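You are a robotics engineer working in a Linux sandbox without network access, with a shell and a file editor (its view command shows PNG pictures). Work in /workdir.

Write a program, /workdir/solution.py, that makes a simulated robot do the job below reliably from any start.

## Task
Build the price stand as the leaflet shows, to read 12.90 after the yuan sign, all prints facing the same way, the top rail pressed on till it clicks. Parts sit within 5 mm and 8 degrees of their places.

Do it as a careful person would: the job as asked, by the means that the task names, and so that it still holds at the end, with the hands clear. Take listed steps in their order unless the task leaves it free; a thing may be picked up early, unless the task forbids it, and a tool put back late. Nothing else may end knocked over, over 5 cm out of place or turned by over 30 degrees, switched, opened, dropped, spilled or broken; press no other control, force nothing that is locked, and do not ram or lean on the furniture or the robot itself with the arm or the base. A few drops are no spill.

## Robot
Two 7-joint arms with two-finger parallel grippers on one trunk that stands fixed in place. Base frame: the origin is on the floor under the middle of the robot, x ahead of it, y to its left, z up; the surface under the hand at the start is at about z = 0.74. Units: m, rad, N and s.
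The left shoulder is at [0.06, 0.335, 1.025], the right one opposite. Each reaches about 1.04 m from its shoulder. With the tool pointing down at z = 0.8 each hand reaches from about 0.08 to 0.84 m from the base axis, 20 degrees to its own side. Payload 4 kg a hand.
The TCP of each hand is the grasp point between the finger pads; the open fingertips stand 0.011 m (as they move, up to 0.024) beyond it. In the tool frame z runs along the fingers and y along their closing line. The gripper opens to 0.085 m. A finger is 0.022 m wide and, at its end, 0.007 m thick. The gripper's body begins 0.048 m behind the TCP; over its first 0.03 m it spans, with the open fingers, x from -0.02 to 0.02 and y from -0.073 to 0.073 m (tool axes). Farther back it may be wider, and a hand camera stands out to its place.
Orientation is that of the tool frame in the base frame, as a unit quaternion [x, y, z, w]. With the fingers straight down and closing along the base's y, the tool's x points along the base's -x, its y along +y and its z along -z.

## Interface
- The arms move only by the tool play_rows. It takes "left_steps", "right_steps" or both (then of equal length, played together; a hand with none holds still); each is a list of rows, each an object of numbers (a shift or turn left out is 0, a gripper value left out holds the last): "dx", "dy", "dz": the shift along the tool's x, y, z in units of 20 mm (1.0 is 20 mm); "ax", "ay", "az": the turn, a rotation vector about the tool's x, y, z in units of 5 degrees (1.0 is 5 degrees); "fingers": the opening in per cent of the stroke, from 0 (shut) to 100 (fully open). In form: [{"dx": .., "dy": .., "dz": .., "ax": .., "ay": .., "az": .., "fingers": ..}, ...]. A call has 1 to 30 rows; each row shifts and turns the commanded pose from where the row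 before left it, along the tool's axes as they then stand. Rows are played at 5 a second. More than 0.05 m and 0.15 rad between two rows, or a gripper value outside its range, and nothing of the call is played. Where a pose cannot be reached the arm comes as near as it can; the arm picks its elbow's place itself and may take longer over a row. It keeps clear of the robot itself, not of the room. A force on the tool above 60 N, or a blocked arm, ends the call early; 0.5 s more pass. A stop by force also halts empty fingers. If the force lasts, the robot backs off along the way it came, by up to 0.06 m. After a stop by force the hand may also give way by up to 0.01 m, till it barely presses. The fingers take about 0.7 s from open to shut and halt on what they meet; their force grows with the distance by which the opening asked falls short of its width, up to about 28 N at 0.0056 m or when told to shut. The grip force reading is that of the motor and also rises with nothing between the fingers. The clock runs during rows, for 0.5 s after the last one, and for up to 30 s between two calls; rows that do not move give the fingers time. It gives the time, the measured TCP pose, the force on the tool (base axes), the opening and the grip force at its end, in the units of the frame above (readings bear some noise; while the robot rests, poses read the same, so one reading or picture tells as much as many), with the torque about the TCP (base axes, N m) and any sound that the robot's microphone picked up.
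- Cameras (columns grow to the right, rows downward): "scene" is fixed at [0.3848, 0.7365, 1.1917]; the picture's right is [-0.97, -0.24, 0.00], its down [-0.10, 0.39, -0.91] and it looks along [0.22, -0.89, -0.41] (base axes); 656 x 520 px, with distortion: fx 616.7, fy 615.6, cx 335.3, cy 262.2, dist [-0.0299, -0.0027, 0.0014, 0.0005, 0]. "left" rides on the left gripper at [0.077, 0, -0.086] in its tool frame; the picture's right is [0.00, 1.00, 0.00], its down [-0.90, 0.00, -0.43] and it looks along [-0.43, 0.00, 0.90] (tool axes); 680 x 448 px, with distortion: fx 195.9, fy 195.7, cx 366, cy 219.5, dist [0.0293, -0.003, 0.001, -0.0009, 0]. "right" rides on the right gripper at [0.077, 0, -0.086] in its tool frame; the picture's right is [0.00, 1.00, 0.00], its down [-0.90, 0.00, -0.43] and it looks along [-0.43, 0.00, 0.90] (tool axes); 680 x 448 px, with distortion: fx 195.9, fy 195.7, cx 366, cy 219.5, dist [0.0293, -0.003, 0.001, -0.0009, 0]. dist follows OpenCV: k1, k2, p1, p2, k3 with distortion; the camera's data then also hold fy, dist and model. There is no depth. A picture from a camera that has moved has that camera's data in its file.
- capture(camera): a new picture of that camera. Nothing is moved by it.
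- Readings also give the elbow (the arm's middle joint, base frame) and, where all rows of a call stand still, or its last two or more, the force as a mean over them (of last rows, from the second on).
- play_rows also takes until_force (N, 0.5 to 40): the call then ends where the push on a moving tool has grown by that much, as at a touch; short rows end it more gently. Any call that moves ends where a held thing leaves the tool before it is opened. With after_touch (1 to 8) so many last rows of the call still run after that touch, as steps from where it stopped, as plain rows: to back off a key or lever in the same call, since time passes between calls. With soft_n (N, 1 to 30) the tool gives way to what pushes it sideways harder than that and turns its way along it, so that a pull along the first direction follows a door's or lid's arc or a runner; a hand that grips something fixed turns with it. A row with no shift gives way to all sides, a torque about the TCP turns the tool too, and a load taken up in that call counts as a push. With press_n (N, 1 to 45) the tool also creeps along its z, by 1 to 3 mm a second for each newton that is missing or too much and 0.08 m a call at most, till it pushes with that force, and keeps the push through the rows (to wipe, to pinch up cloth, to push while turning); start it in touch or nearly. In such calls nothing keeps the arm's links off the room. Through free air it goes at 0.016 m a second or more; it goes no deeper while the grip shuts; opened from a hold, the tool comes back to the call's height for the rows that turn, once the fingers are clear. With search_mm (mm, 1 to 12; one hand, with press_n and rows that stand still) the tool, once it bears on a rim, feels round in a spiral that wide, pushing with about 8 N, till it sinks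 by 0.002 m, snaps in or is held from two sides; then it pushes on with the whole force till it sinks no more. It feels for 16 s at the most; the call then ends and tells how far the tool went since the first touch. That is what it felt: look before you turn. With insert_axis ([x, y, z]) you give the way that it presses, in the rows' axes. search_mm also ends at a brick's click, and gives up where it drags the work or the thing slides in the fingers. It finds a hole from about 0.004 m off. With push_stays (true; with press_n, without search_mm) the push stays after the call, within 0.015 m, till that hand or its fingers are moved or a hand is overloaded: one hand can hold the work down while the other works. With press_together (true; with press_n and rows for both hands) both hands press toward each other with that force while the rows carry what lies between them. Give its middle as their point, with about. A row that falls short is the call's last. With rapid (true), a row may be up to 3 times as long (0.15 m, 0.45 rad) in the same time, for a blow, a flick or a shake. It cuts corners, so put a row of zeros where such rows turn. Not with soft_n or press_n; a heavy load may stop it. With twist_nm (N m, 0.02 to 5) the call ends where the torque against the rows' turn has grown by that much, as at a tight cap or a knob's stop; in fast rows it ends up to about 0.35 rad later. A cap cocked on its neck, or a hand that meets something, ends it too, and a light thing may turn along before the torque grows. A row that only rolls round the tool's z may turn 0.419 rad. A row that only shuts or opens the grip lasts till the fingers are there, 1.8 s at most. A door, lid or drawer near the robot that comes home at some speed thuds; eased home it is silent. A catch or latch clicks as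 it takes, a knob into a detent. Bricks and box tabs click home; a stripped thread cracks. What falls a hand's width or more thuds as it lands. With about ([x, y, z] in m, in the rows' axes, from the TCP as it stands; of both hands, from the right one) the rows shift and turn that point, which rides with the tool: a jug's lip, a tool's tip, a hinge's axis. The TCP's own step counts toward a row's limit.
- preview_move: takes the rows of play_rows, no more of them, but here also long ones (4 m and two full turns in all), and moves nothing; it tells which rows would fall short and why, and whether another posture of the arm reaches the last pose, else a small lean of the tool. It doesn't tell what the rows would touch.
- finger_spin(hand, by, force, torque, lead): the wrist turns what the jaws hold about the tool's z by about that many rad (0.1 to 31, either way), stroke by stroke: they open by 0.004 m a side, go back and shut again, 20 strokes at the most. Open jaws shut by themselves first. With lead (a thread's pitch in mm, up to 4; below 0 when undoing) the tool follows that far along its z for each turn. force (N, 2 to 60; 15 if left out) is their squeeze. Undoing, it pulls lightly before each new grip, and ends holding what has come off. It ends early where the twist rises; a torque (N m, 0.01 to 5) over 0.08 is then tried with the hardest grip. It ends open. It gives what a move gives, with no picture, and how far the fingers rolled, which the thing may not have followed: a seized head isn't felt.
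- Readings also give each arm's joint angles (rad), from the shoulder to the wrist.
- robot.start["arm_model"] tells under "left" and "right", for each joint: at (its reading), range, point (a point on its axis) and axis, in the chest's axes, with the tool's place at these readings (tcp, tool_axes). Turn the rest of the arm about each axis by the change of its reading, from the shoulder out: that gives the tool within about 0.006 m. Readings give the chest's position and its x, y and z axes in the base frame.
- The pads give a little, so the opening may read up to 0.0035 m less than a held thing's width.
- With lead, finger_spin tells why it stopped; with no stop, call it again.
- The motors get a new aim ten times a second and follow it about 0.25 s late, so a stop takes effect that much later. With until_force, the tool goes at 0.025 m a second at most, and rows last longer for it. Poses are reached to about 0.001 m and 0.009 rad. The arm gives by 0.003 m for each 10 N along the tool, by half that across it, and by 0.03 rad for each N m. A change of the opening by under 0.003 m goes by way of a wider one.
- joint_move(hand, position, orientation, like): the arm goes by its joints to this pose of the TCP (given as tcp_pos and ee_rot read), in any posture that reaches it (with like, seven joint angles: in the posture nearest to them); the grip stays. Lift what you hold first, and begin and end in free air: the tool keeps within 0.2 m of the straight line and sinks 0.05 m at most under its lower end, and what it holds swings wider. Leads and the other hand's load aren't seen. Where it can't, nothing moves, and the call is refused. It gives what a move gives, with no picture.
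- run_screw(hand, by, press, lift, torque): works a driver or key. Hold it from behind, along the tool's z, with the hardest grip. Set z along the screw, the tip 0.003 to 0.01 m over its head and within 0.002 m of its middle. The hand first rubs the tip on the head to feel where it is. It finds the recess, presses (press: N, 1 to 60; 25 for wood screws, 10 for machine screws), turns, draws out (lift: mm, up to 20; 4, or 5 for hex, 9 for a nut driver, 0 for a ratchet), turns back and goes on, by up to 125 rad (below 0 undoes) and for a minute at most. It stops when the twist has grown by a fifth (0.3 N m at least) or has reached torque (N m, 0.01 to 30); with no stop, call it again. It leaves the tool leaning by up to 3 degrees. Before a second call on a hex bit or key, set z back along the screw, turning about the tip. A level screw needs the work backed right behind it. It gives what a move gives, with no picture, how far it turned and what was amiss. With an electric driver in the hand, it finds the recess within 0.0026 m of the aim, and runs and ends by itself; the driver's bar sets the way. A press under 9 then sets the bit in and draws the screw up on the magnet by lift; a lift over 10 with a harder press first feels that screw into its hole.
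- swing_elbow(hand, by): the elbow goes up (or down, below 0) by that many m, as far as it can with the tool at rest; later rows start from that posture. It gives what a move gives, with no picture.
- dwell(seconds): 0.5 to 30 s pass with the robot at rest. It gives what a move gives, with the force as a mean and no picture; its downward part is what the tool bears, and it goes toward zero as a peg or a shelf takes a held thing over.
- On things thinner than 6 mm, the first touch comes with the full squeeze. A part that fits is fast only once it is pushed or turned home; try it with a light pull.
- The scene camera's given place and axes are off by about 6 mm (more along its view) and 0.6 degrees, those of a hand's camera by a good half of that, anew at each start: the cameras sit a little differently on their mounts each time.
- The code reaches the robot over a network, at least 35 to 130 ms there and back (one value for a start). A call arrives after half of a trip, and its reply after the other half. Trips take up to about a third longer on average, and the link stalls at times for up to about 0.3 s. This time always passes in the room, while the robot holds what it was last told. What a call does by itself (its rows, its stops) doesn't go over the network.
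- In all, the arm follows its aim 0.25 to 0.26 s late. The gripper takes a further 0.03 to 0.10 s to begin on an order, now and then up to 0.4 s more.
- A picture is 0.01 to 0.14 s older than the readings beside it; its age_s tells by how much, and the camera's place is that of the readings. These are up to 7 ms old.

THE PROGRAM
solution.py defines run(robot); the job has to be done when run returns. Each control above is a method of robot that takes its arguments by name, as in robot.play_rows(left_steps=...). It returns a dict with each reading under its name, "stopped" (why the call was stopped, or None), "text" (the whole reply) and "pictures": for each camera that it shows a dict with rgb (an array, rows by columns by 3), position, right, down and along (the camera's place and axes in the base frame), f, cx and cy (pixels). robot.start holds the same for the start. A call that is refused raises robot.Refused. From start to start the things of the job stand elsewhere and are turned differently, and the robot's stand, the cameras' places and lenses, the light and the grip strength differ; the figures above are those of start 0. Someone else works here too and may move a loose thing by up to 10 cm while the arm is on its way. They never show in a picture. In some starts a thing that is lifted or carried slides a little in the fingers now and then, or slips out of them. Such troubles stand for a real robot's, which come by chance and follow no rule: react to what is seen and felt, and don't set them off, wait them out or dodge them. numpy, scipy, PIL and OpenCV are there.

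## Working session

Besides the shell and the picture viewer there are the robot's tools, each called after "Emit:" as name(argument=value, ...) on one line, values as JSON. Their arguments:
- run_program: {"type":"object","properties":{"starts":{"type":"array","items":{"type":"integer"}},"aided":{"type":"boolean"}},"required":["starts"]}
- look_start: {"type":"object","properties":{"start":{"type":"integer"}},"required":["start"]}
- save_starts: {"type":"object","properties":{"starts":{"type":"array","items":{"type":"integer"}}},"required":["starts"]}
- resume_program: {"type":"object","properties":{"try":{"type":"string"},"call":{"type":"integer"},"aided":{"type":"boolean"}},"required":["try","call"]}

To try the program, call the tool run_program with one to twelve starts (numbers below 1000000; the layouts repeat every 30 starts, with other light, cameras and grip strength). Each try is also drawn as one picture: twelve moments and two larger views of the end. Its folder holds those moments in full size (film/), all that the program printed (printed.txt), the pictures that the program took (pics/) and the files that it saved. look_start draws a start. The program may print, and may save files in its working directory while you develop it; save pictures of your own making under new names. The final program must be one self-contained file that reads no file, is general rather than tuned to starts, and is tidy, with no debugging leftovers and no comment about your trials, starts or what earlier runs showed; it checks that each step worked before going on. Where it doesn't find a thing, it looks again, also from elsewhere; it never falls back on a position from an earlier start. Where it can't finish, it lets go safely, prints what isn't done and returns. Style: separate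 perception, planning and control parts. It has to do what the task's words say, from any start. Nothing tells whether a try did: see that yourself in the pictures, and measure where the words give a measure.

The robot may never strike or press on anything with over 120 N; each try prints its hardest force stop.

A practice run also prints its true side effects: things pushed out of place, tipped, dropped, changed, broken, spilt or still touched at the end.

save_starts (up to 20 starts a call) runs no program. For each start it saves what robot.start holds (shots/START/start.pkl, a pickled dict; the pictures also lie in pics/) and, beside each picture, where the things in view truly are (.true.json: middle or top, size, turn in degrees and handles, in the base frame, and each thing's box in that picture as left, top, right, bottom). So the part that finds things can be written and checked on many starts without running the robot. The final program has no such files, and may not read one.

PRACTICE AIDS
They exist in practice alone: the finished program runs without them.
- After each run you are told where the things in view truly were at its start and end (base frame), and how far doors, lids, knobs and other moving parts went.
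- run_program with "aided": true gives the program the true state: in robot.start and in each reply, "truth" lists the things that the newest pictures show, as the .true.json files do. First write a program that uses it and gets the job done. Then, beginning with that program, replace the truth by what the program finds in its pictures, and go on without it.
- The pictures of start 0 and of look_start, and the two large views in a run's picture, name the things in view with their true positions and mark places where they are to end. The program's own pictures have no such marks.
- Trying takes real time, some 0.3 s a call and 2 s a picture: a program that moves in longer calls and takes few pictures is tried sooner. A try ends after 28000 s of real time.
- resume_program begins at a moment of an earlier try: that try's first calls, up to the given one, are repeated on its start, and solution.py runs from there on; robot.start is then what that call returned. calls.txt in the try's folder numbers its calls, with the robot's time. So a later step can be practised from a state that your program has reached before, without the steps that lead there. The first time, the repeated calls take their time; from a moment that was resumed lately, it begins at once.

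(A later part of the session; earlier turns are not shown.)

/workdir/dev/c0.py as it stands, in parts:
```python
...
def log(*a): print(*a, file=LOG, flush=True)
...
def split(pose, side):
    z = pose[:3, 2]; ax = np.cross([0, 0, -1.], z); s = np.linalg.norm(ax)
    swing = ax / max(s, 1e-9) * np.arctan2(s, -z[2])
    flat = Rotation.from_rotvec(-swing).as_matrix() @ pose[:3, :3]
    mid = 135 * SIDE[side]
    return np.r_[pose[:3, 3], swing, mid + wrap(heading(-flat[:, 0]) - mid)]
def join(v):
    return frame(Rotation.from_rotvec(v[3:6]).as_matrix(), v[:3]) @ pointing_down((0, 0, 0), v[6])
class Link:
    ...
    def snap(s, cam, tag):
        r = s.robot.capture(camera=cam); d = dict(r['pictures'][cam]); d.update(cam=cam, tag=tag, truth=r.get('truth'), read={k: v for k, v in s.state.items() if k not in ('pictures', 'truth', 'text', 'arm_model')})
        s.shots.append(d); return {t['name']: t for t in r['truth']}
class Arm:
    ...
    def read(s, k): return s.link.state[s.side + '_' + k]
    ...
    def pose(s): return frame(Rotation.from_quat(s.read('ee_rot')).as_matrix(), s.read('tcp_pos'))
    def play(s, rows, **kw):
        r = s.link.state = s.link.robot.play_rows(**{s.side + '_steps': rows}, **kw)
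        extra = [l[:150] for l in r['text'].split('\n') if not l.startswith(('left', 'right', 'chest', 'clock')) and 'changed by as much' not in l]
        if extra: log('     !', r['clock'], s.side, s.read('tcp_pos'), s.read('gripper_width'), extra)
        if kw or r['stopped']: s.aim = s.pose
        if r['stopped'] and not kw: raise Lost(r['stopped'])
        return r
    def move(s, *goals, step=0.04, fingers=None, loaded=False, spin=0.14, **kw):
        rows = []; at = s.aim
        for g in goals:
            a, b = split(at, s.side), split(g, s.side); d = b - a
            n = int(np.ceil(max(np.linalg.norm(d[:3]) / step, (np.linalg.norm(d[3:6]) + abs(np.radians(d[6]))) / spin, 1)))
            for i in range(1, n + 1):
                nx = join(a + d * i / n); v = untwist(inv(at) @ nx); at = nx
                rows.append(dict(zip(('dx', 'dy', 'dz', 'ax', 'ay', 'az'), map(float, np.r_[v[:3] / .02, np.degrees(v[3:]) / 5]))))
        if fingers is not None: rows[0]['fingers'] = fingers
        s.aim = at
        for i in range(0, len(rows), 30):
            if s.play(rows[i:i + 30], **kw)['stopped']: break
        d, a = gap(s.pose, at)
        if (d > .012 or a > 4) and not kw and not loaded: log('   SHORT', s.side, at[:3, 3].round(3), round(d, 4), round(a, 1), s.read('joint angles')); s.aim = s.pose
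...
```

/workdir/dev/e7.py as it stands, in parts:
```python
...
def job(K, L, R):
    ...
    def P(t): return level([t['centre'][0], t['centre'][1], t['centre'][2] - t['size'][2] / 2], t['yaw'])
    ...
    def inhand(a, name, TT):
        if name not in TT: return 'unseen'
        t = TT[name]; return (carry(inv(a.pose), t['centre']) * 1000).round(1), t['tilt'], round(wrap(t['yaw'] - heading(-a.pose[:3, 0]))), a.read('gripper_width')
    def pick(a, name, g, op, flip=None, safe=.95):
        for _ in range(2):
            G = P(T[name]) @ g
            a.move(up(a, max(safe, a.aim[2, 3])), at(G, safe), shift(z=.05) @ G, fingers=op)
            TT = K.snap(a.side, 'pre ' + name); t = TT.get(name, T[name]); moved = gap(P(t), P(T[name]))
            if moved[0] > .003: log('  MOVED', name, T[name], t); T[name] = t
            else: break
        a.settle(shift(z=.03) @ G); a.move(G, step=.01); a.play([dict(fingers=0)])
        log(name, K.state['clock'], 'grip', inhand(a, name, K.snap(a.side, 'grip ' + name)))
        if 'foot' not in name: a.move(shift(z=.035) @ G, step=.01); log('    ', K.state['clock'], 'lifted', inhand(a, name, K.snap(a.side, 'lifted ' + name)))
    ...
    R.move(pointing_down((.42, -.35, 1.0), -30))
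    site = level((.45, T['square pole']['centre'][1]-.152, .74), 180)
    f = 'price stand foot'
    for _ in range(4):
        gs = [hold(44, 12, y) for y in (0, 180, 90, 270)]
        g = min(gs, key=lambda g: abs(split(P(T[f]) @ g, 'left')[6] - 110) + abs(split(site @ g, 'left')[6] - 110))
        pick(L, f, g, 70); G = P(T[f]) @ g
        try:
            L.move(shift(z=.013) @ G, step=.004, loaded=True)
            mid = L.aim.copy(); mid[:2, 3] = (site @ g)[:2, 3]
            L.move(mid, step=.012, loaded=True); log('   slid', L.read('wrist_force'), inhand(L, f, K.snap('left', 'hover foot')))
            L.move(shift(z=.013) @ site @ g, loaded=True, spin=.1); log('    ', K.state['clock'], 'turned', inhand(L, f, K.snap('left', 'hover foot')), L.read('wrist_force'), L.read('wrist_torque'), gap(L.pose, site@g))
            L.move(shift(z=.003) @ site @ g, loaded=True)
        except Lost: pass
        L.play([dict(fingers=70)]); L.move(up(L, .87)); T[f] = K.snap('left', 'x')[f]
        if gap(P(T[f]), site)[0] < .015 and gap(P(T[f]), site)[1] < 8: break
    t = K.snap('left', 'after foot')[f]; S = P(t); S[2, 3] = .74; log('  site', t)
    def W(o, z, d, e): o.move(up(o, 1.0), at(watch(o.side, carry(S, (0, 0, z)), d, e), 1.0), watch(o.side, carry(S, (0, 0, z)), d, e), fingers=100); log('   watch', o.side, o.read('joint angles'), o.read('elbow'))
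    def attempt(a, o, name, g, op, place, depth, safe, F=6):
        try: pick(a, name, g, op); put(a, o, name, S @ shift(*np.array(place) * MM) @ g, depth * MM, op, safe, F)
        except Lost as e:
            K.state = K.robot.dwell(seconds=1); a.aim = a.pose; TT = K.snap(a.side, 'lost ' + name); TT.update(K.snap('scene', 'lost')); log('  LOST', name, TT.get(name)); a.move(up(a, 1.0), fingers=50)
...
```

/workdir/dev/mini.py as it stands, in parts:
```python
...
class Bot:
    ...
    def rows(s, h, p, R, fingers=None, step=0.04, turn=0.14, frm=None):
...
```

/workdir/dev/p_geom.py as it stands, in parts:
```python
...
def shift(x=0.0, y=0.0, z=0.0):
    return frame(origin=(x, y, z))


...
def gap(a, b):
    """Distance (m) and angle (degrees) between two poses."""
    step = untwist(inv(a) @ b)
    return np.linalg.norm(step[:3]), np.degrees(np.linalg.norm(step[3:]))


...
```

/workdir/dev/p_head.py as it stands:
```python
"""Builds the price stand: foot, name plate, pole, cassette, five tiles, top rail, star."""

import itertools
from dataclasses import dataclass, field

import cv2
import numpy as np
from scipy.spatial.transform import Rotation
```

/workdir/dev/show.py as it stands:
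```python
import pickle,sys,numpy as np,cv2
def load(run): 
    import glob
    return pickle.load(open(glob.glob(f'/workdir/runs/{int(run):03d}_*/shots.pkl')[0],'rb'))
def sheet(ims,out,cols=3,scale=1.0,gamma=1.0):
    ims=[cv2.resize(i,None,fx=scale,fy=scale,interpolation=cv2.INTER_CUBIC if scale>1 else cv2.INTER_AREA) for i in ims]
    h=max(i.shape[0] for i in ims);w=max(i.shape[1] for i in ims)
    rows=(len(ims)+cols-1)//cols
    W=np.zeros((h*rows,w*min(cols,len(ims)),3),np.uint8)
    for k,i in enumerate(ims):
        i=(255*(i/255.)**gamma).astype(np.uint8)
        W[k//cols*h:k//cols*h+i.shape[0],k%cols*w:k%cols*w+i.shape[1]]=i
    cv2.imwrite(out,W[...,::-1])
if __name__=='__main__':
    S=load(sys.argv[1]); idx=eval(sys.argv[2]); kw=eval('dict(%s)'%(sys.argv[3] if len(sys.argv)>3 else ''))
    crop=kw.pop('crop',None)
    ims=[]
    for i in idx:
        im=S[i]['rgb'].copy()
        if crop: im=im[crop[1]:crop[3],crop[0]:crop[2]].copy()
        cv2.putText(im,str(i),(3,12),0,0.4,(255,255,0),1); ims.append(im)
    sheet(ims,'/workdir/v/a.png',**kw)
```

```bash
cd /workdir; ls runs; for d in runs/013_*; do echo $d; grep -v watch $d/log.txt | cut -c1-170 | sed 's/array//g; s/  */ /g' ; done | head -150
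```

```text
003_start10
004_start4
005_start4
006_start4
007_start4
008_start1
008_start16
008_start5
008_start7
009_start16
010_start1
010_start7
011_start1
011_start5
011_start7
012_start1
012_start7
013_start31
013_start35
013_start37
013_start45
013_start48
013_start51
runs/013_start31
price stand foot 15.8 grip (([-1.5, 12.1, 18.3]), 0, -180, 0.0285)
 ! 20.7 left [0.4783, 0.0065, 0.797] 0.0 ['stopped in row 14 (left hand): the held thing left the tool; the commanded pose is now the measured one']
price stand foot 32.1 grip (([ 0.3, 11.5, 17.9]), 0, -180, 0.0286)
 slid [7.9, 0.8, -8.3] (([ 8., 12., 31.]), 0, -180, 0.0286)
 ! 40.3 left [0.4589, 0.012, 0.8027] 0.0001 ['stopped in row 19 (left hand): the held thing left the tool; the commanded pose is now the measured one']
price stand foot 55.1 grip (([ 0.7, 12.3, 16.8]), 0, -180, 0.0284)
 slid [1.3, 1.1, -26.8] (([ 1.2, 11. , 27. ]), 1, 180, 0.0284)
 ! 64.0 left [0.4596, 0.0096, 0.8065] 0.0003 ['stopped in row 27 (left hand): the held thing left the tool; the commanded pose is now the measured one']
price stand foot 77.6 grip (([ 0.5, 11.7, 18.1]), 0, -180, 0.0283)
 slid [0.3, -3.6, -17.4] (([ 0.8, 11.8, 25.3]), 0, -180, 0.0283)
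 85.8 turned (([11.1, -2.3, 32.2]), 0, -76, 0.034) [0.8, 2.3, 2.3] [0.05, 0.0, 0.66] (np.float64(0.014411453778158567), np.float64(1.5330391036653035))
 site {'name': 'price stand foot', 'centre': [0.44, 0.005, 0.766], 'size': [0.18, 0.12, 0.052], 'yaw': -75.0, 'tilt': 0, 'foot_top_z': [0.74, 0.792]}
 ! 94.7 right [0.4337, -0.1026, 0.8297] 0.0849 ['the right upper arm leant on something, up to 33 N', 'hardest press of base, trunk or arm so far: 32 N']
 ! 99.5 left [0.5536, 0.2897, 0.8411] 0.0256 ['the right upper arm leant on something, up to 34 N', 'hardest press of base, trunk or arm so far: 34 N']
 ! 100.6 left [0.5539, 0.2899, 0.8209] 0.0256 ['the right upper arm leant on something, up to 29 N', 'hardest press of base, trunk or arm so far: 34 N']
 ! 101.7 left [0.5551, 0.2907, 0.8191] 0.0256 ['the right upper arm leant on something, up to 29 N', 'hardest press of base, trunk or arm so far: 34 N']
 ! 102.7 left [0.555, 0.2899, 0.8198] 0.0256 ['the right upper arm leant on something, up to 30 N', 'hardest press of base, trunk or arm so far: 34 N']
 ! 103.8 left [0.5546, 0.2903, 0.8202] 0.0256 ['the right upper arm leant on something, up to 29 N', 'hardest press of base, trunk or arm so far: 34 N']
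 ! 105.2 left [0.5549, 0.2897, 0.7895] 0.0256 ['the right upper arm leant on something, up to 29 N', 'hardest press of base, trunk or arm so far: 34 N']
 ! 106.4 left [0.5554, 0.2913, 0.7895] 0.0041 ['the right upper arm leant on something, up to 28 N', 'hardest press of base, trunk or arm so far: 34 N']
name plate 106.4 grip (([ 1.3, 0.4, 25.5]), 0, 180, 0.0041)
 ! 108.0 left [0.5556, 0.2896, 0.825] 0.0041 ['the right upper arm leant on something, up to 28 N', 'hardest press of base, trunk or arm so far: 34 N']
 108.0 lifted (([ 1.6, -0.3, 26. ]), 0, 180, 0.0041)
 ! 110.2 left [0.5106, 0.202, 0.931] 0.0002 ['the right upper arm leant on something, up to 32 N', 'hardest press of base, trunk or arm so far: 34 N', 'stopped in row
 LOST name plate {'name': 'name plate', 'centre': [0.477, 0.286, 0.742], 'size': [0.12, 0.004, 0.036], 'yaw': -103.0, 'tilt': 90, 'foot_top_z': [0.74, 0.744]}
 ! 113.9 left [0.5126, 0.205, 0.9996] 0.0428 ['the right upper arm leant on something, up to 8 N', 'hardest press of base, trunk or arm so far: 34 N']
 ! 115.5 left [0.5554, 0.1693, 0.8768] 0.0389 ['the right upper arm leant on something, up to 13 N', 'hardest press of base, trunk or arm so far: 34 N']
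 ! 116.5 left [0.5571, 0.17, 0.8567] 0.0389 ['the right upper arm leant on something, up to 7 N', 'hardest press of base, trunk or arm so far: 34 N']
 ! 117.5 left [0.5524, 0.1703, 0.8597] 0.0389 ['the right upper arm leant on something, up to 7 N', 'hardest press of base, trunk or arm so far: 34 N']
 ! 118.6 left [0.5559, 0.1701, 0.8582] 0.0389 ['the right upper arm leant on something, up to 7 N', 'hardest press of base, trunk or arm so far: 34 N']
 ! 119.6 left [0.5551, 0.1699, 0.8589] 0.0389 ['the right upper arm leant on something, up to 8 N', 'hardest press of base, trunk or arm so far: 34 N']
 ! 121.0 left [0.5542, 0.1689, 0.8289] 0.0389 ['the right upper arm leant on something, up to 7 N', 'hardest press of base, trunk or arm so far: 34 N']
 ! 122.3 left [0.5542, 0.1692, 0.8291] 0.0161 ['the right upper arm leant on something, up to 7 N', 'hardest press of base, trunk or arm so far: 34 N']
square pole 122.3 grip (([-0.9, 0.3, 40.1]), 1, -180, 0.0161)
 ! 123.9 left [0.5539, 0.1693, 0.8643] 0.0161 ['the right upper arm leant on something, up to 8 N', 'hardest press of base, trunk or arm so far: 34 N']
 123.9 lifted (([-0.6, -1. , 58.3]), 2, 180, 0.0161)
 ! 127.4 left [0.4525, 0.0072, 0.8795] 0.0161 ['the right upper arm leant on something, up to 12 N', 'hardest press of base, trunk or arm so far: 34 N']
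 ! 128.2 left [0.4526, 0.0072, 0.8796] 0.0161 ['the right upper arm leant on something, up to 10 N', 'hardest press of base, trunk or arm so far: 34 N']
 ! 129.3 left [0.4513, 0.0081, 0.8803] 0.0161 ['the right upper arm leant on something, up to 11 N', 'hardest press of base, trunk or arm so far: 34 N']
 ! 130.3 left [0.4509, 0.0077, 0.8789] 0.0161 ['the right upper arm leant on something, up to 12 N', 'hardest press of base, trunk or arm so far: 34 N']
 ! 132.1 left [0.4505, 0.0085, 0.8782] 0.0161 ['the right upper arm leant on something, up to 12 N', 'hardest press of base, trunk or arm so far: 34 N']
 ! 133.2 left [0.4518, 0.0086, 0.8788] 0.0161 ['the right upper arm leant on something, up to 12 N', 'hardest press of base, trunk or arm so far: 34 N']
 133.2 hover (([-0.2, 0.2, 57.8]), 2, -180, 0.0161) foot [0.44, 0.005, 0.766]
 ! 135.4 left [0.452, 0.0082, 0.8723] 0.0161 ['the right upper arm leant on something, up to 10 N', 'hardest press of base, trunk or arm so far: 34 N']
 ! 138.6 left [0.452, 0.0069, 0.8583] 0.0161 ['the left tool went since the first touch: [0.0, -0.001, -0.0118]', 'the right upper arm leant on something, up to 9 N',
 ! 142.9 left [0.4522, 0.0062, 0.8582] 0.0161 ['the right upper arm leant on something, up to 9 N', 'hardest press of base, trunk or arm so far: 34 N']
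 first -2.7 short 17.2 [-0.8, 0.6, 11.3]
 ! 144.3 left [0.4524, 0.0065, 0.8581] 0.0384 ['the right upper arm leant on something, up to 10 N', 'hardest press of base, trunk or arm so far: 34 N']
 ! 145.6 left [0.4515, 0.0066, 0.8922] 0.0384 ['the right upper arm leant on something, up to 10 N', 'hardest press of base, trunk or arm so far: 34 N']
 ! 146.7 left [0.451, 0.0073, 0.9451] 0.0384 ['the right upper arm leant on something, up to 10 N', 'hardest press of base, trunk or arm so far: 34 N']
 ! 149.8 right [0.4329, -0.0988, 0.999] 0.0849 ['the right upper arm leant on something, up to 36 N', 'hardest press of base, trunk or arm so far: 34 N', 'stops so fa
runs/013_start35
price stand foot 13.2 grip (([ 0.8, -12.2, 18.1]), 0, 0, 0.0285)
 slid [0.6, 0.3, -23.5] (([ 0. , -11.1, 21.6]), 1, 0, 0.0285)
 21.4 turned (([ 0.2, -11.9, 21.3]), 1, -1, 0.0285) [0.1, 0.0, -23.4] [-0.28, 0.02, -0.01] (np.float64(0.009390953093270163), np.float64(0.4861678937314682))
 site {'name': 'price stand foot', 'centre': [0.45, -0.032, 0.766], 'size': [0.18, 0.12, 0.052], 'yaw': 180.0, 'tilt': 0, 'foot_top_z': [0.74, 0.792]}
 ! 30.5 right [0.4492, -0.1432, 0.875] 0.0853 ['the right upper arm leant on something, up to 54 N', 'hardest press of base, trunk or arm so far: 49 N', 'stops so far
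runs/013_start37
price stand foot 10.4 grip (([-11.5, -0. , 17. ]), 0, 90, 0.028)
 slid [1.8, -1.6, -19.5] (([-12. , -0.6, 26.3]), 1, 90, 0.028)
 17.3 turned (([-13. , -0.1, 30.5]), 0, 88, 0.0291) [2.4, 1.3, -13.5] [-0.03, 0.01, -0.49] (np.float64(0.012771061036577915), np.float64(0.6682712099937829))
 site {'name': 'price stand foot', 'centre': [0.452, 0.022, 0.766], 'size': [0.18, 0.12, 0.052], 'yaw': 178.0, 'tilt': 0, 'foot_top_z': [0.74, 0.792]}
name plate 35.2 grip (([-0.4, -0.2, 25.1]), 0, -180, 0.0038)
 36.7 lifted (([-0.8, -0.3, 25.2]), 0, -180, 0.0038)
 43.7 hover (([-0.8, 0.5, 24.8]), 0, -180, 0.0038) foot [0.452, 0.022, 0.766]
 first -4.1 short -0.8 [0.2, 0.6, 6.6]
square pole 62.0 grip (([-0.9, -0.2, 39.2]), 1, -180, 0.016)
 63.5 lifted (([-0.8, 0.3, 39.4]), 1, -180, 0.016)
 72.3 hover (([-0.4, 0.4, 39.3]), 0, -180, 0.016) foot [0.452, 0.022, 0.766]
 first -3.3 short -1.2 [-1.9, 0.8, 8.6]
 ! 85.4 right [0.4516, -0.0875, 0.9638] 0.0852 ['the right upper arm leant on something, up to 63 N', 'hardest press of base, trunk or arm so far: 63 N', 'stops so fa
runs/013_start45
 MOVED price stand foot {'name': 'price stand foot', 'centre': [0.581, -0.031, 0.766], 'size': [0.18, 0.12, 0.052], 'yaw': -23.0, 'tilt': 0, 'foot_top_z': [0.74, 0.792]}
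 MOVED price stand foot {'name': 'price stand foot', 'centre': [0.6, -0.038, 0.766], 'size': [0.18, 0.12, 0.052], 'yaw': -23.0, 'tilt': 0, 'foot_top_z': [0.74, 0.792]} {
price stand foot 16.0 grip (([30.3, 9.8, 18.6]), 0, 180, 0.0)
 slid [-0.5, -0.3, 0.3] (([184. , -68.3, 31.1]), 0, 178, 0.0)
 28.8 turned (([-196.8, -8.9, 30.9]), 0, -25, 0.0) [-0.5, 0.6, -0.1] [-0.01, -0.02, 0.0] (np.float64(0.0126273512661998), np.float64(0.19847820387378787))
price stand foot 46.5 grip (([ 0.2, 12. , 19.1]), 0, -180, 0.0283)
 slid [9.4, 1.8, -2.2] (([15.1, 11.3, 27.4]), 0, -175, 0.0294)
 ! 55.4 left [0.4564, -0.0319, 0.7943] 0.0 ['stopped in row 14 (left hand): the held thing left the tool; the commanded pose is now the measured one']
price stand foot 67.1 grip (([-0.3, 12.3, 20. ]), 0, -180, 0.0286)
 slid [0.0, -1.1, -20.8] (([-1.2, 12. , 21.1]), 1, 180, 0.0285)
 76.1 turned (([39.3, -9.2, 35. ]), 0, -101, 0.0001) [11.6, -1.7, -0.2] [0.0, -0.11, -0.01] (np.float64(0.020318710589011208), np.float64(1.3892807443747617))
price stand foot 94.8 grip (([-12.2, 0.5, 16.6]), 0, 90, 0.0286)
 slid [1.0, -0.2, -18.8] (([-11.7, -0.2, 17.7]), 3, 90, 0.0286)
 100.8 turned (([-14.5, 1.8, 25.6]), 0, 99, 0.0316) [-3.6, -1.7, -13.0] [0.09, 0.15, 0.48] (np.float64(0.007652450587883429), np.float64(1.1631130116774822))
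 site {'name': 'price stand foot', 'centre': [0.447, -0.03, 0.766], 'size': [0.18, 0.12, 0.052], 'yaw': -171.0, 'tilt': 0, 'foot_top_z': [0.74, 0.792]}
name plate 118.7 grip (([ 0.6, 0.2, 26.7]), 1, -180, 0.0038)
 120.2 lifted (([ 0.1, -0.3, 26.3]), 0, 180, 0.0038)
 129.1 hover (([ 0.2, 0.1, 26.8]), 0, -180, 0.0038) foot [0.447, -0.03, 0.766]
 first -4.4 short 0.2 [0.0, 1.2, 6.4]
square pole 144.5 grip (([-0.7, -0.3, 37.3]), 1, -180, 0.0157)
 146.0 lifted (([-0.8, 0.2, 37.6]), 1, -180, 0.0157)
 151.9 hover (([-0.6, -0.1, 38.2]), 0, -180, 0.0157) foot [0.447, -0.03, 0.766]
 first -4.2 short -2.9 [-1.5, 1.1, 10.0]
 ! 164.8 right [0.4459, -0.1414, 1.0002] 0.0853 ['the right upper arm leant on something, up to 32 N', 'hardest press of base, trunk or arm so far: 32 N', 'stops so f
runs/013_start48
price stand foot 12.8 grip (([-11.6, -0.4, 17.2]), 0, 90, 0.0284)
 slid [-0.4, 0.4, -23.6] (([-11.8, 0.4, 18. ]), 1, 90, 0.0284)
 17.9 turned (([-12.3, -0.6, 18.3]), 2, 90, 0.0284) [0.3, -0.1, -23.8] [-0.28, -0.02, 0.04] (np.float64(0.009605727458136582), np.float64(0.5125430136482727))
 site {'name': 'price stand foot', 'centre': [0.448, 0.019, 0.766], 'size': [0.18, 0.12, 0.052], 'yaw': 180.0, 'tilt': 0, 'foot_top_z': [0.74, 0.792]}
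name plate 38.0 grip (([ 1.1, -0.1, 26. ]), 0, -180, 0.0041)
 39.5 lifted (([ 1.1, -0.5, 26.4]), 0, -180, 0.0041)
 48.9 hover (([ 1.3, -0.2, 26.3]), 0, 180, 0.0041) foot [0.448, 0.019, 0.766]
 first -4.2 short 0.1 [1.4, 2.2, 5.3]
square pole 66.2 grip (([-0.4, 0.2, 39.6]), 0, -180, 0.0162)
 67.8 lifted (([-0.2, 0.5, 40.1]), 0, -180, 0.0162)
 77.3 hover (([-0. , 0.1, 40.7]), 0, 180, 0.0162) foot [0.448, 0.019, 0.766]
 first -3.2 short -0.1 [0.1, -0.8, 9.1]
 ! 90.3 right [0.4469, -0.0903, 0.9992] 0.0852 ['the right upper arm leant on something, up to 39 N', 'hardest press of base, trunk or arm so far: 34 N', 'stops so fa
runs/013_start51
 SHORT left [ 0.701 -0.034 0.834] 0.1316 22.9 [0.494, 1.218, -0.028, 0.038, 0.03, 1.881, 0.168]
 SHORT left [ 0.701 -0.034 0.814] 0.0279 4.4 [0.515, 1.386, 0.178, 0.028, -0.176, 1.719, -0.171]
 SHORT left [ 0.701 -0.034 0.814] 0.0192 3.0 [0.517, 1.386, 0.176, 0.056, -0.176, 1.691, -0.192]
price stand foot 18.5 grip (([-7.4, 0.4, 24.6]), 0, 90, 0.0282)
 slid [5.3, 2.1, -13.4] (([-3.6, 0.6, 26.8]), 0, 90, 0.028)
 28.5 turned (([-3.8, 1.2, 30.6]), 0, 98, 0.0301) [-1.3, -2.1, -10.8] [0.19, 0.44, 0.54] (np.float64(0.01468740957418972), np.float64(0.4862413208339783))
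 site {'name': 'price stand foot', 'centre': [0.445, -0.034, 0.766], 'size': [0.18, 0.12, 0.052], 'yaw': -172.0, 'tilt': 0, 'foot_top_z': [0.74, 0.792]}
name plate 46.7 grip (([ 0.5, -0.3, 25.8]), 0, -180, 0.0042)
 48.2 lifted (([ 0.2, 0.1, 25.3]), 0, -180, 0.0042)
 54.2 hover (([ 0.4, -0.6, 25.8]), 0, 180, 0.0042) foot [0.445, -0.034, 0.766]
 first -4.7 short -0.4 [-0.8, 0.4, 6.0]
square pole 71.3 grip (([-0.3, -0.4, 39.5]), 0, 180, 0.0161)
 72.9 lifted (([-0.1, 0.4, 40. ]), 0, 180, 0.0161)
 79.8 hover (([-0.5, 0.2, 40.3]), 0, 180, 0.0161) foot [0.445, -0.034, 0.766]
 first -4.4 short -0.6 [-0.5, 1.2, 8.3]
 ! 93.5 right [0.4443, -0.1404, 0.919] 0.085 ['the right upper arm leant on something, up to 83 N', 'hardest press of base, trunk or arm so far: 79 N', 'stops so far:
```

```bash
cd /workdir && grep -h watch runs/013_*/log.txt; grep -h -A3 "stops so far" runs/013_start35/log.txt | cut -c1-600; python3 - <<'EOF'
import pickle,numpy as np
s=pickle.load(open('shots/0/start.pkl','rb'))
print(s.keys())
for side in ('left','right'):
    m=s['arm_model'][side]
    for k,v in m.items():
        if isinstance(v,list) and isinstance(v[0],dict):
            for j in v: print(j)
        else: print(k,v)
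print({k:v for k,v in s['arm_model'].items() if k not in('left','right')})
EOF
```

```text
   watch right [-0.586, 0.981, -0.829, 2.077, -0.606, 0.38, 2.185] [0.3468, -0.5273, 1.2627]
   watch right [-0.518, 0.969, -0.773, 2.026, -0.7, 0.412, 2.243] [0.354, -0.5067, 1.2689]
   watch right [-0.721, 1.035, -0.901, 2.037, -0.323, 0.433, 1.976] [0.3244, -0.5711, 1.2456]
   watch right [-0.564, 0.998, -0.846, 2.047, -0.572, 0.358, 2.124] [0.3531, -0.5271, 1.255]
   watch right [-0.656, 0.962, -0.768, 2.035, -0.571, 0.501, 2.213] [0.3289, -0.5459, 1.2673]
     ! 30.5 right [0.4492, -0.1432, 0.875] 0.0853 ['the right upper arm leant on something, up to 54 N', 'hardest press of base, trunk or arm so far: 49 N', 'stops so far: 1', 'stopped in row 20 (right hand): the arm was blocked (upper arm on something outside); the commanded pose is now the measured one']
dict_keys(['stopped', 'text', 'clock', 'left_tcp_pos', 'left_ee_rot', 'left_wrist_force', 'left_wrist_torque', 'left_gripper_width', 'left_finger_force', 'left_joint angles', 'left_elbow', 'right_tcp_pos', 'right_ee_rot', 'right_wrist_force', 'right_wrist_torque', 'right_gripper_width', 'right_finger_force', 'right_joint angles', 'right_elbow', 'chest position', 'chest axes', 'pictures', 'arm_model'])
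at [-0.02985, 0.55257, -0.6812, 1.32279, 0.34313, 1.38335, 2.50053]
range [[-3.05433, 3.05433], [-2.19911, 2.19911], [-3.05433, 3.05433], [0.03491, 2.53073], [-3.05433, 3.05433], [-2.04204, 2.04204], [-3.05433, 3.05433]]
point [[0.06, 0.33, -0.1284], [0.0598, 0.3354, 0.0], [0.17, 0.345, 0.1791], [0.2772, 0.3433, 0.3602], [0.4381, 0.2158, 0.3235], [0.5214, 0.1535, 0.3038], [0.5213, 0.1533, 0.1363]]
axis [[0.0, 0.0, -1.0], [-0.0298, 0.9996, 0.0], [0.5247, 0.0156, 0.8511], [0.5126, 0.7924, -0.3306], [0.7877, -0.5873, -0.1863], [0.5977, 0.8017, 0.0], [0.0002, -0.0001, -1.0]]
slides [False, False, False, False, False, False, False]
tcp [0.5213, 0.1533, -0.0057]
tool_axes [[-1.0, -0.0004, -0.0002], [-0.0004, 1.0, -0.0001], [0.0002, -0.0001, -1.0]]
at [-0.49585, 0.52709, -1.1486, 1.43379, 0.47927, 1.48336, 2.50088]
range [[-3.05433, 3.05433], [-2.19911, 2.19911], [-3.05433, 3.05433], [0.03491, 2.53073], [-3.05433, 3.05433], [-2.04204, 2.04204], [-3.05433, 3.05433]]
point [[0.06, -0.33, -0.1284], [0.0574, -0.3347, 0.0], [0.1475, -0.3907, 0.1818], [0.2374, -0.4364, 0.3666], [0.4007, -0.3076, 0.3516], [0.4853, -0.2444, 0.3425], [0.4854, -0.2442, 0.175]]
axis [[0.0, 0.0, 1.0], [0.4758, 0.8795, 0.0], [-0.4424, 0.2393, -0.8643], [-0.4985, 0.7355, 0.4588], [-0.799, -0.5952, 0.0861], [-0.5974, 0.8019, -0.0006], [-0.0014, -0.0003, 1.0]]
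slides [False, False, False, False, False, False, False]
tcp [0.4856, -0.2442, 0.033]
tool_axes [[-1.0, 0.0003, -0.0014], [0.0003, 1.0, 0.0003], [0.0014, 0.0003, -1.0]]
{}
```

View /workdir/runs/013_start31/film.png

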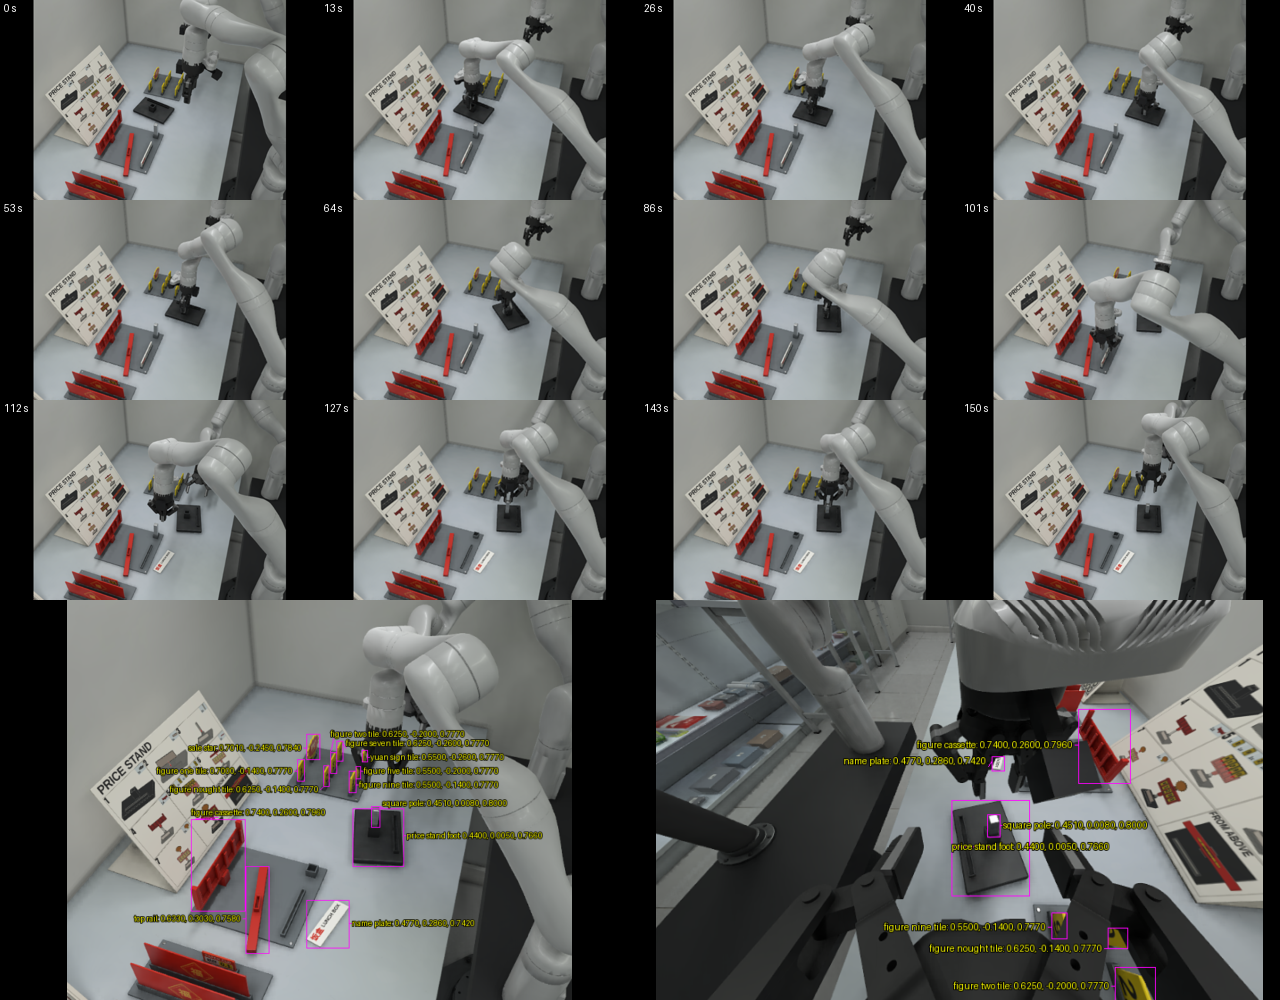

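```bash
cd /workdir && python3 - <<'EOF'
import pickle,numpy as np,sys
sys.path.insert(0,'dev')
from show import sheet
E=[];ims=[]
for k in range(30):
    s=pickle.load(open(f'shots/{k}/start.pkl','rb'))
    E.append(s['left_elbow']+s['right_elbow']+list(s['pictures']['scene']['position'])+s['chest position']+[s['chest axes'][0][1]])
    if k in (1,4,7,12,15,21): ims.append(s['pictures']['right']['rgb'])
E=np.array(E);np.set_printoptions(suppress=True,precision=3,linewidth=200)
print(E.min(0));print(E.max(0))
sheet(ims,'v/a.png',cols=2,gamma=.7)
EOF
grep -n "" runs/013_start31/calls.txt | sed -n 40,60p | cut -c1-200
```

```text
[ 0.143  0.316  1.373  0.163 -0.456  1.362 -0.297 -0.06   1.129 -0.    -0.     1.025  0.   ]
[ 0.296  0.442  1.437  0.278 -0.204  1.43   0.471  1.53   2.22   0.     0.     1.025  0.   ]
40:40 53.9 s play_rows
41:41 55.1 s play_rows
42:42 55.3 s capture
43:43 56.7 s play_rows
44:44 58.0 s play_rows
45:45 58.1 s capture
46:46 64.0 s play_rows
47:47 65.4 s play_rows
48:48 66.5 s play_rows
49:49 66.6 s capture
50:50 70.8 s play_rows
51:51 71.0 s capture
52:52 71.8 s play_rows
53:53 72.8 s play_rows
54:54 73.9 s play_rows
55:55 74.9 s play_rows
56:56 76.4 s play_rows
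57:57 77.6 s play_rows
58:58 77.7 s capture
59:59 79.2 s play_rows
60:60 80.2 s play_rows
```

View /workdir/v/a.png

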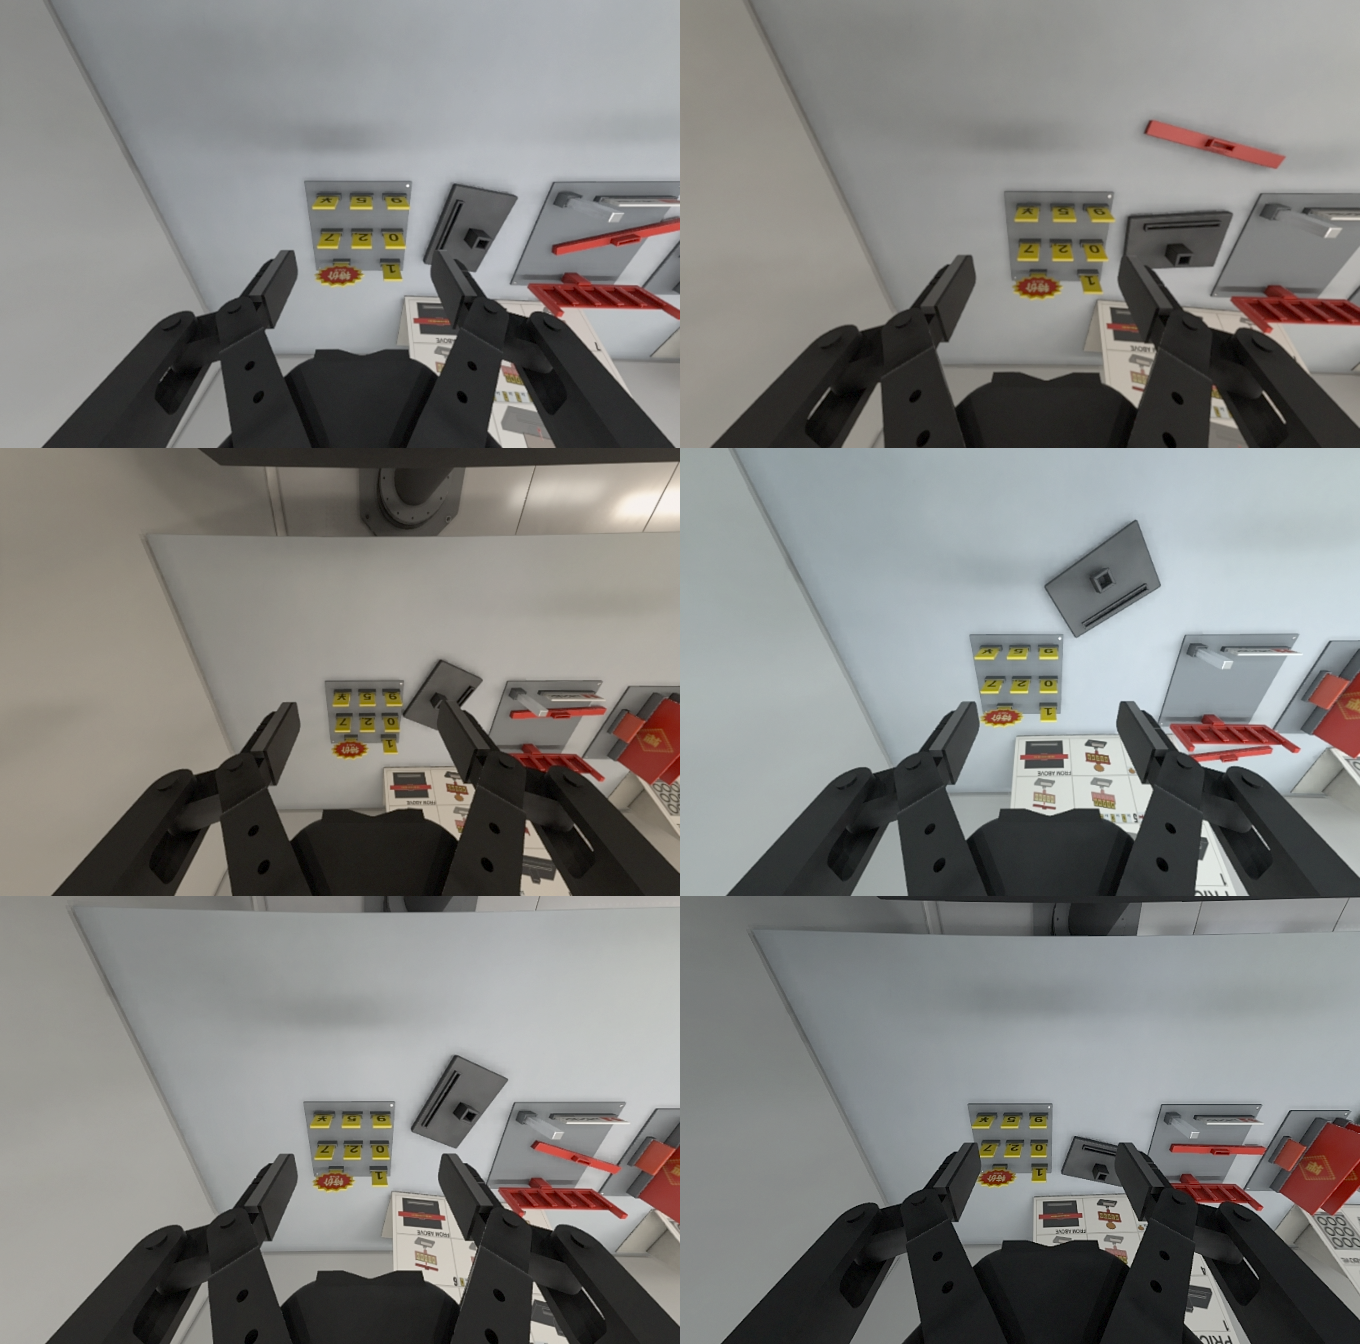

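```bash
cd /workdir && python3 - <<'EOF'
s=open('dev/c0.py').read()
s=s.replace("""        for i in range(0, len(rows), 30):
            if s.play(rows[i:i + 30], **kw)['stopped']: break
""","""        n = 30 if kw or loaded else 10
        for i in range(0, len(rows), n):
            if s.play(rows[i:i + n], **kw)['stopped']: break
            if not kw and not loaded and len(rows) > 4 and abs(s.read('elbow')[1]) > .44:
                e = s.read('elbow'); p = s.pose; s.link.state = s.link.robot.swing_elbow(hand=s.side, by=.06); log('      elbow', s.side, e, s.read('elbow'), np.round(gap(p, s.pose), 4))
""")
s=s.replace("extra = [l[:150] for l in r['text'].split('\\n') if not","extra = [l[:150] for l in r['text'].split('\\n') if not l.startswith(('hardest', 'stops so')) and not")
open('dev/c0.py','w').write(s)
e=open('dev/e7.py').read()
i=e.index("        try:\n            L.move(shift(z=.013)"); j=e.index("        except Lost: pass")
e=e[:i]+'''        try:
            A, B = split(G, 'left'), split(site @ g, 'left'); h = .009
            L.move(shift(z=h) @ G, step=.004, loaded=True)
            n = int(np.ceil(max(np.linalg.norm((B - A)[:2]) / .05, 1))); m = int(np.ceil(abs(B[6] - A[6]) / 35))
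            way = [A + np.r_[(B - A)[:6], 0] * k / n for k in range(n + 1)] + [np.r_[B[:6], A[6] + (B[6] - A[6]) * k / m] for k in range(1, m + 1)]
            for w in way:
                L.move(shift(z=h) @ join(w), step=.012, loaded=True, spin=.1)
                for _ in range(6):
                    if L.read('wrist_force')[2] < -20 or L.pose[2, 3] - G[2, 3] > .014 or (L.pose[2, 3] - G[2, 3] > .005 and L.read('wrist_force')[2] < -17): break
                    h += .004; L.move(shift(z=h) @ join(w), step=.004, loaded=True)
                log('   foot', K.state['clock'], round(h, 3), round(L.pose[2, 3] - G[2, 3], 4), L.read('wrist_force'), L.read('wrist_torque'), inhand(L, f, K.snap('left', 'hover foot')))
            L.move(shift(z=.002) @ join(w), step=.005, loaded=True)
'''+e[j:]
e=e.replace("    for _ in range(2):\n            G = P(T[name]) @ g","    for _ in range(5):\n            G = P(T[name]) @ g")
e=e.replace("if moved[0] > .003: log('  MOVED', name, T[name], t); T[name] = t","if moved[0] > .003: log('  MOVED', name, K.state['clock'], T[name]['centre'], t['centre'], t['yaw']); T[name] = t; K.state = K.robot.dwell(seconds=1); T[name] = K.snap(a.side, 'again').get(name, t)")
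e=e.replace("log(name, K.state['clock'], 'grip',","log(name, K.state['clock'], a.read('finger_force'), 'grip',")
open('dev/e7.py','w').write(e)
EOF
cat dev/p_head.py dev/p_geom.py dev/c0.py dev/e7.py > solution.py
```

```text
(no output)
```

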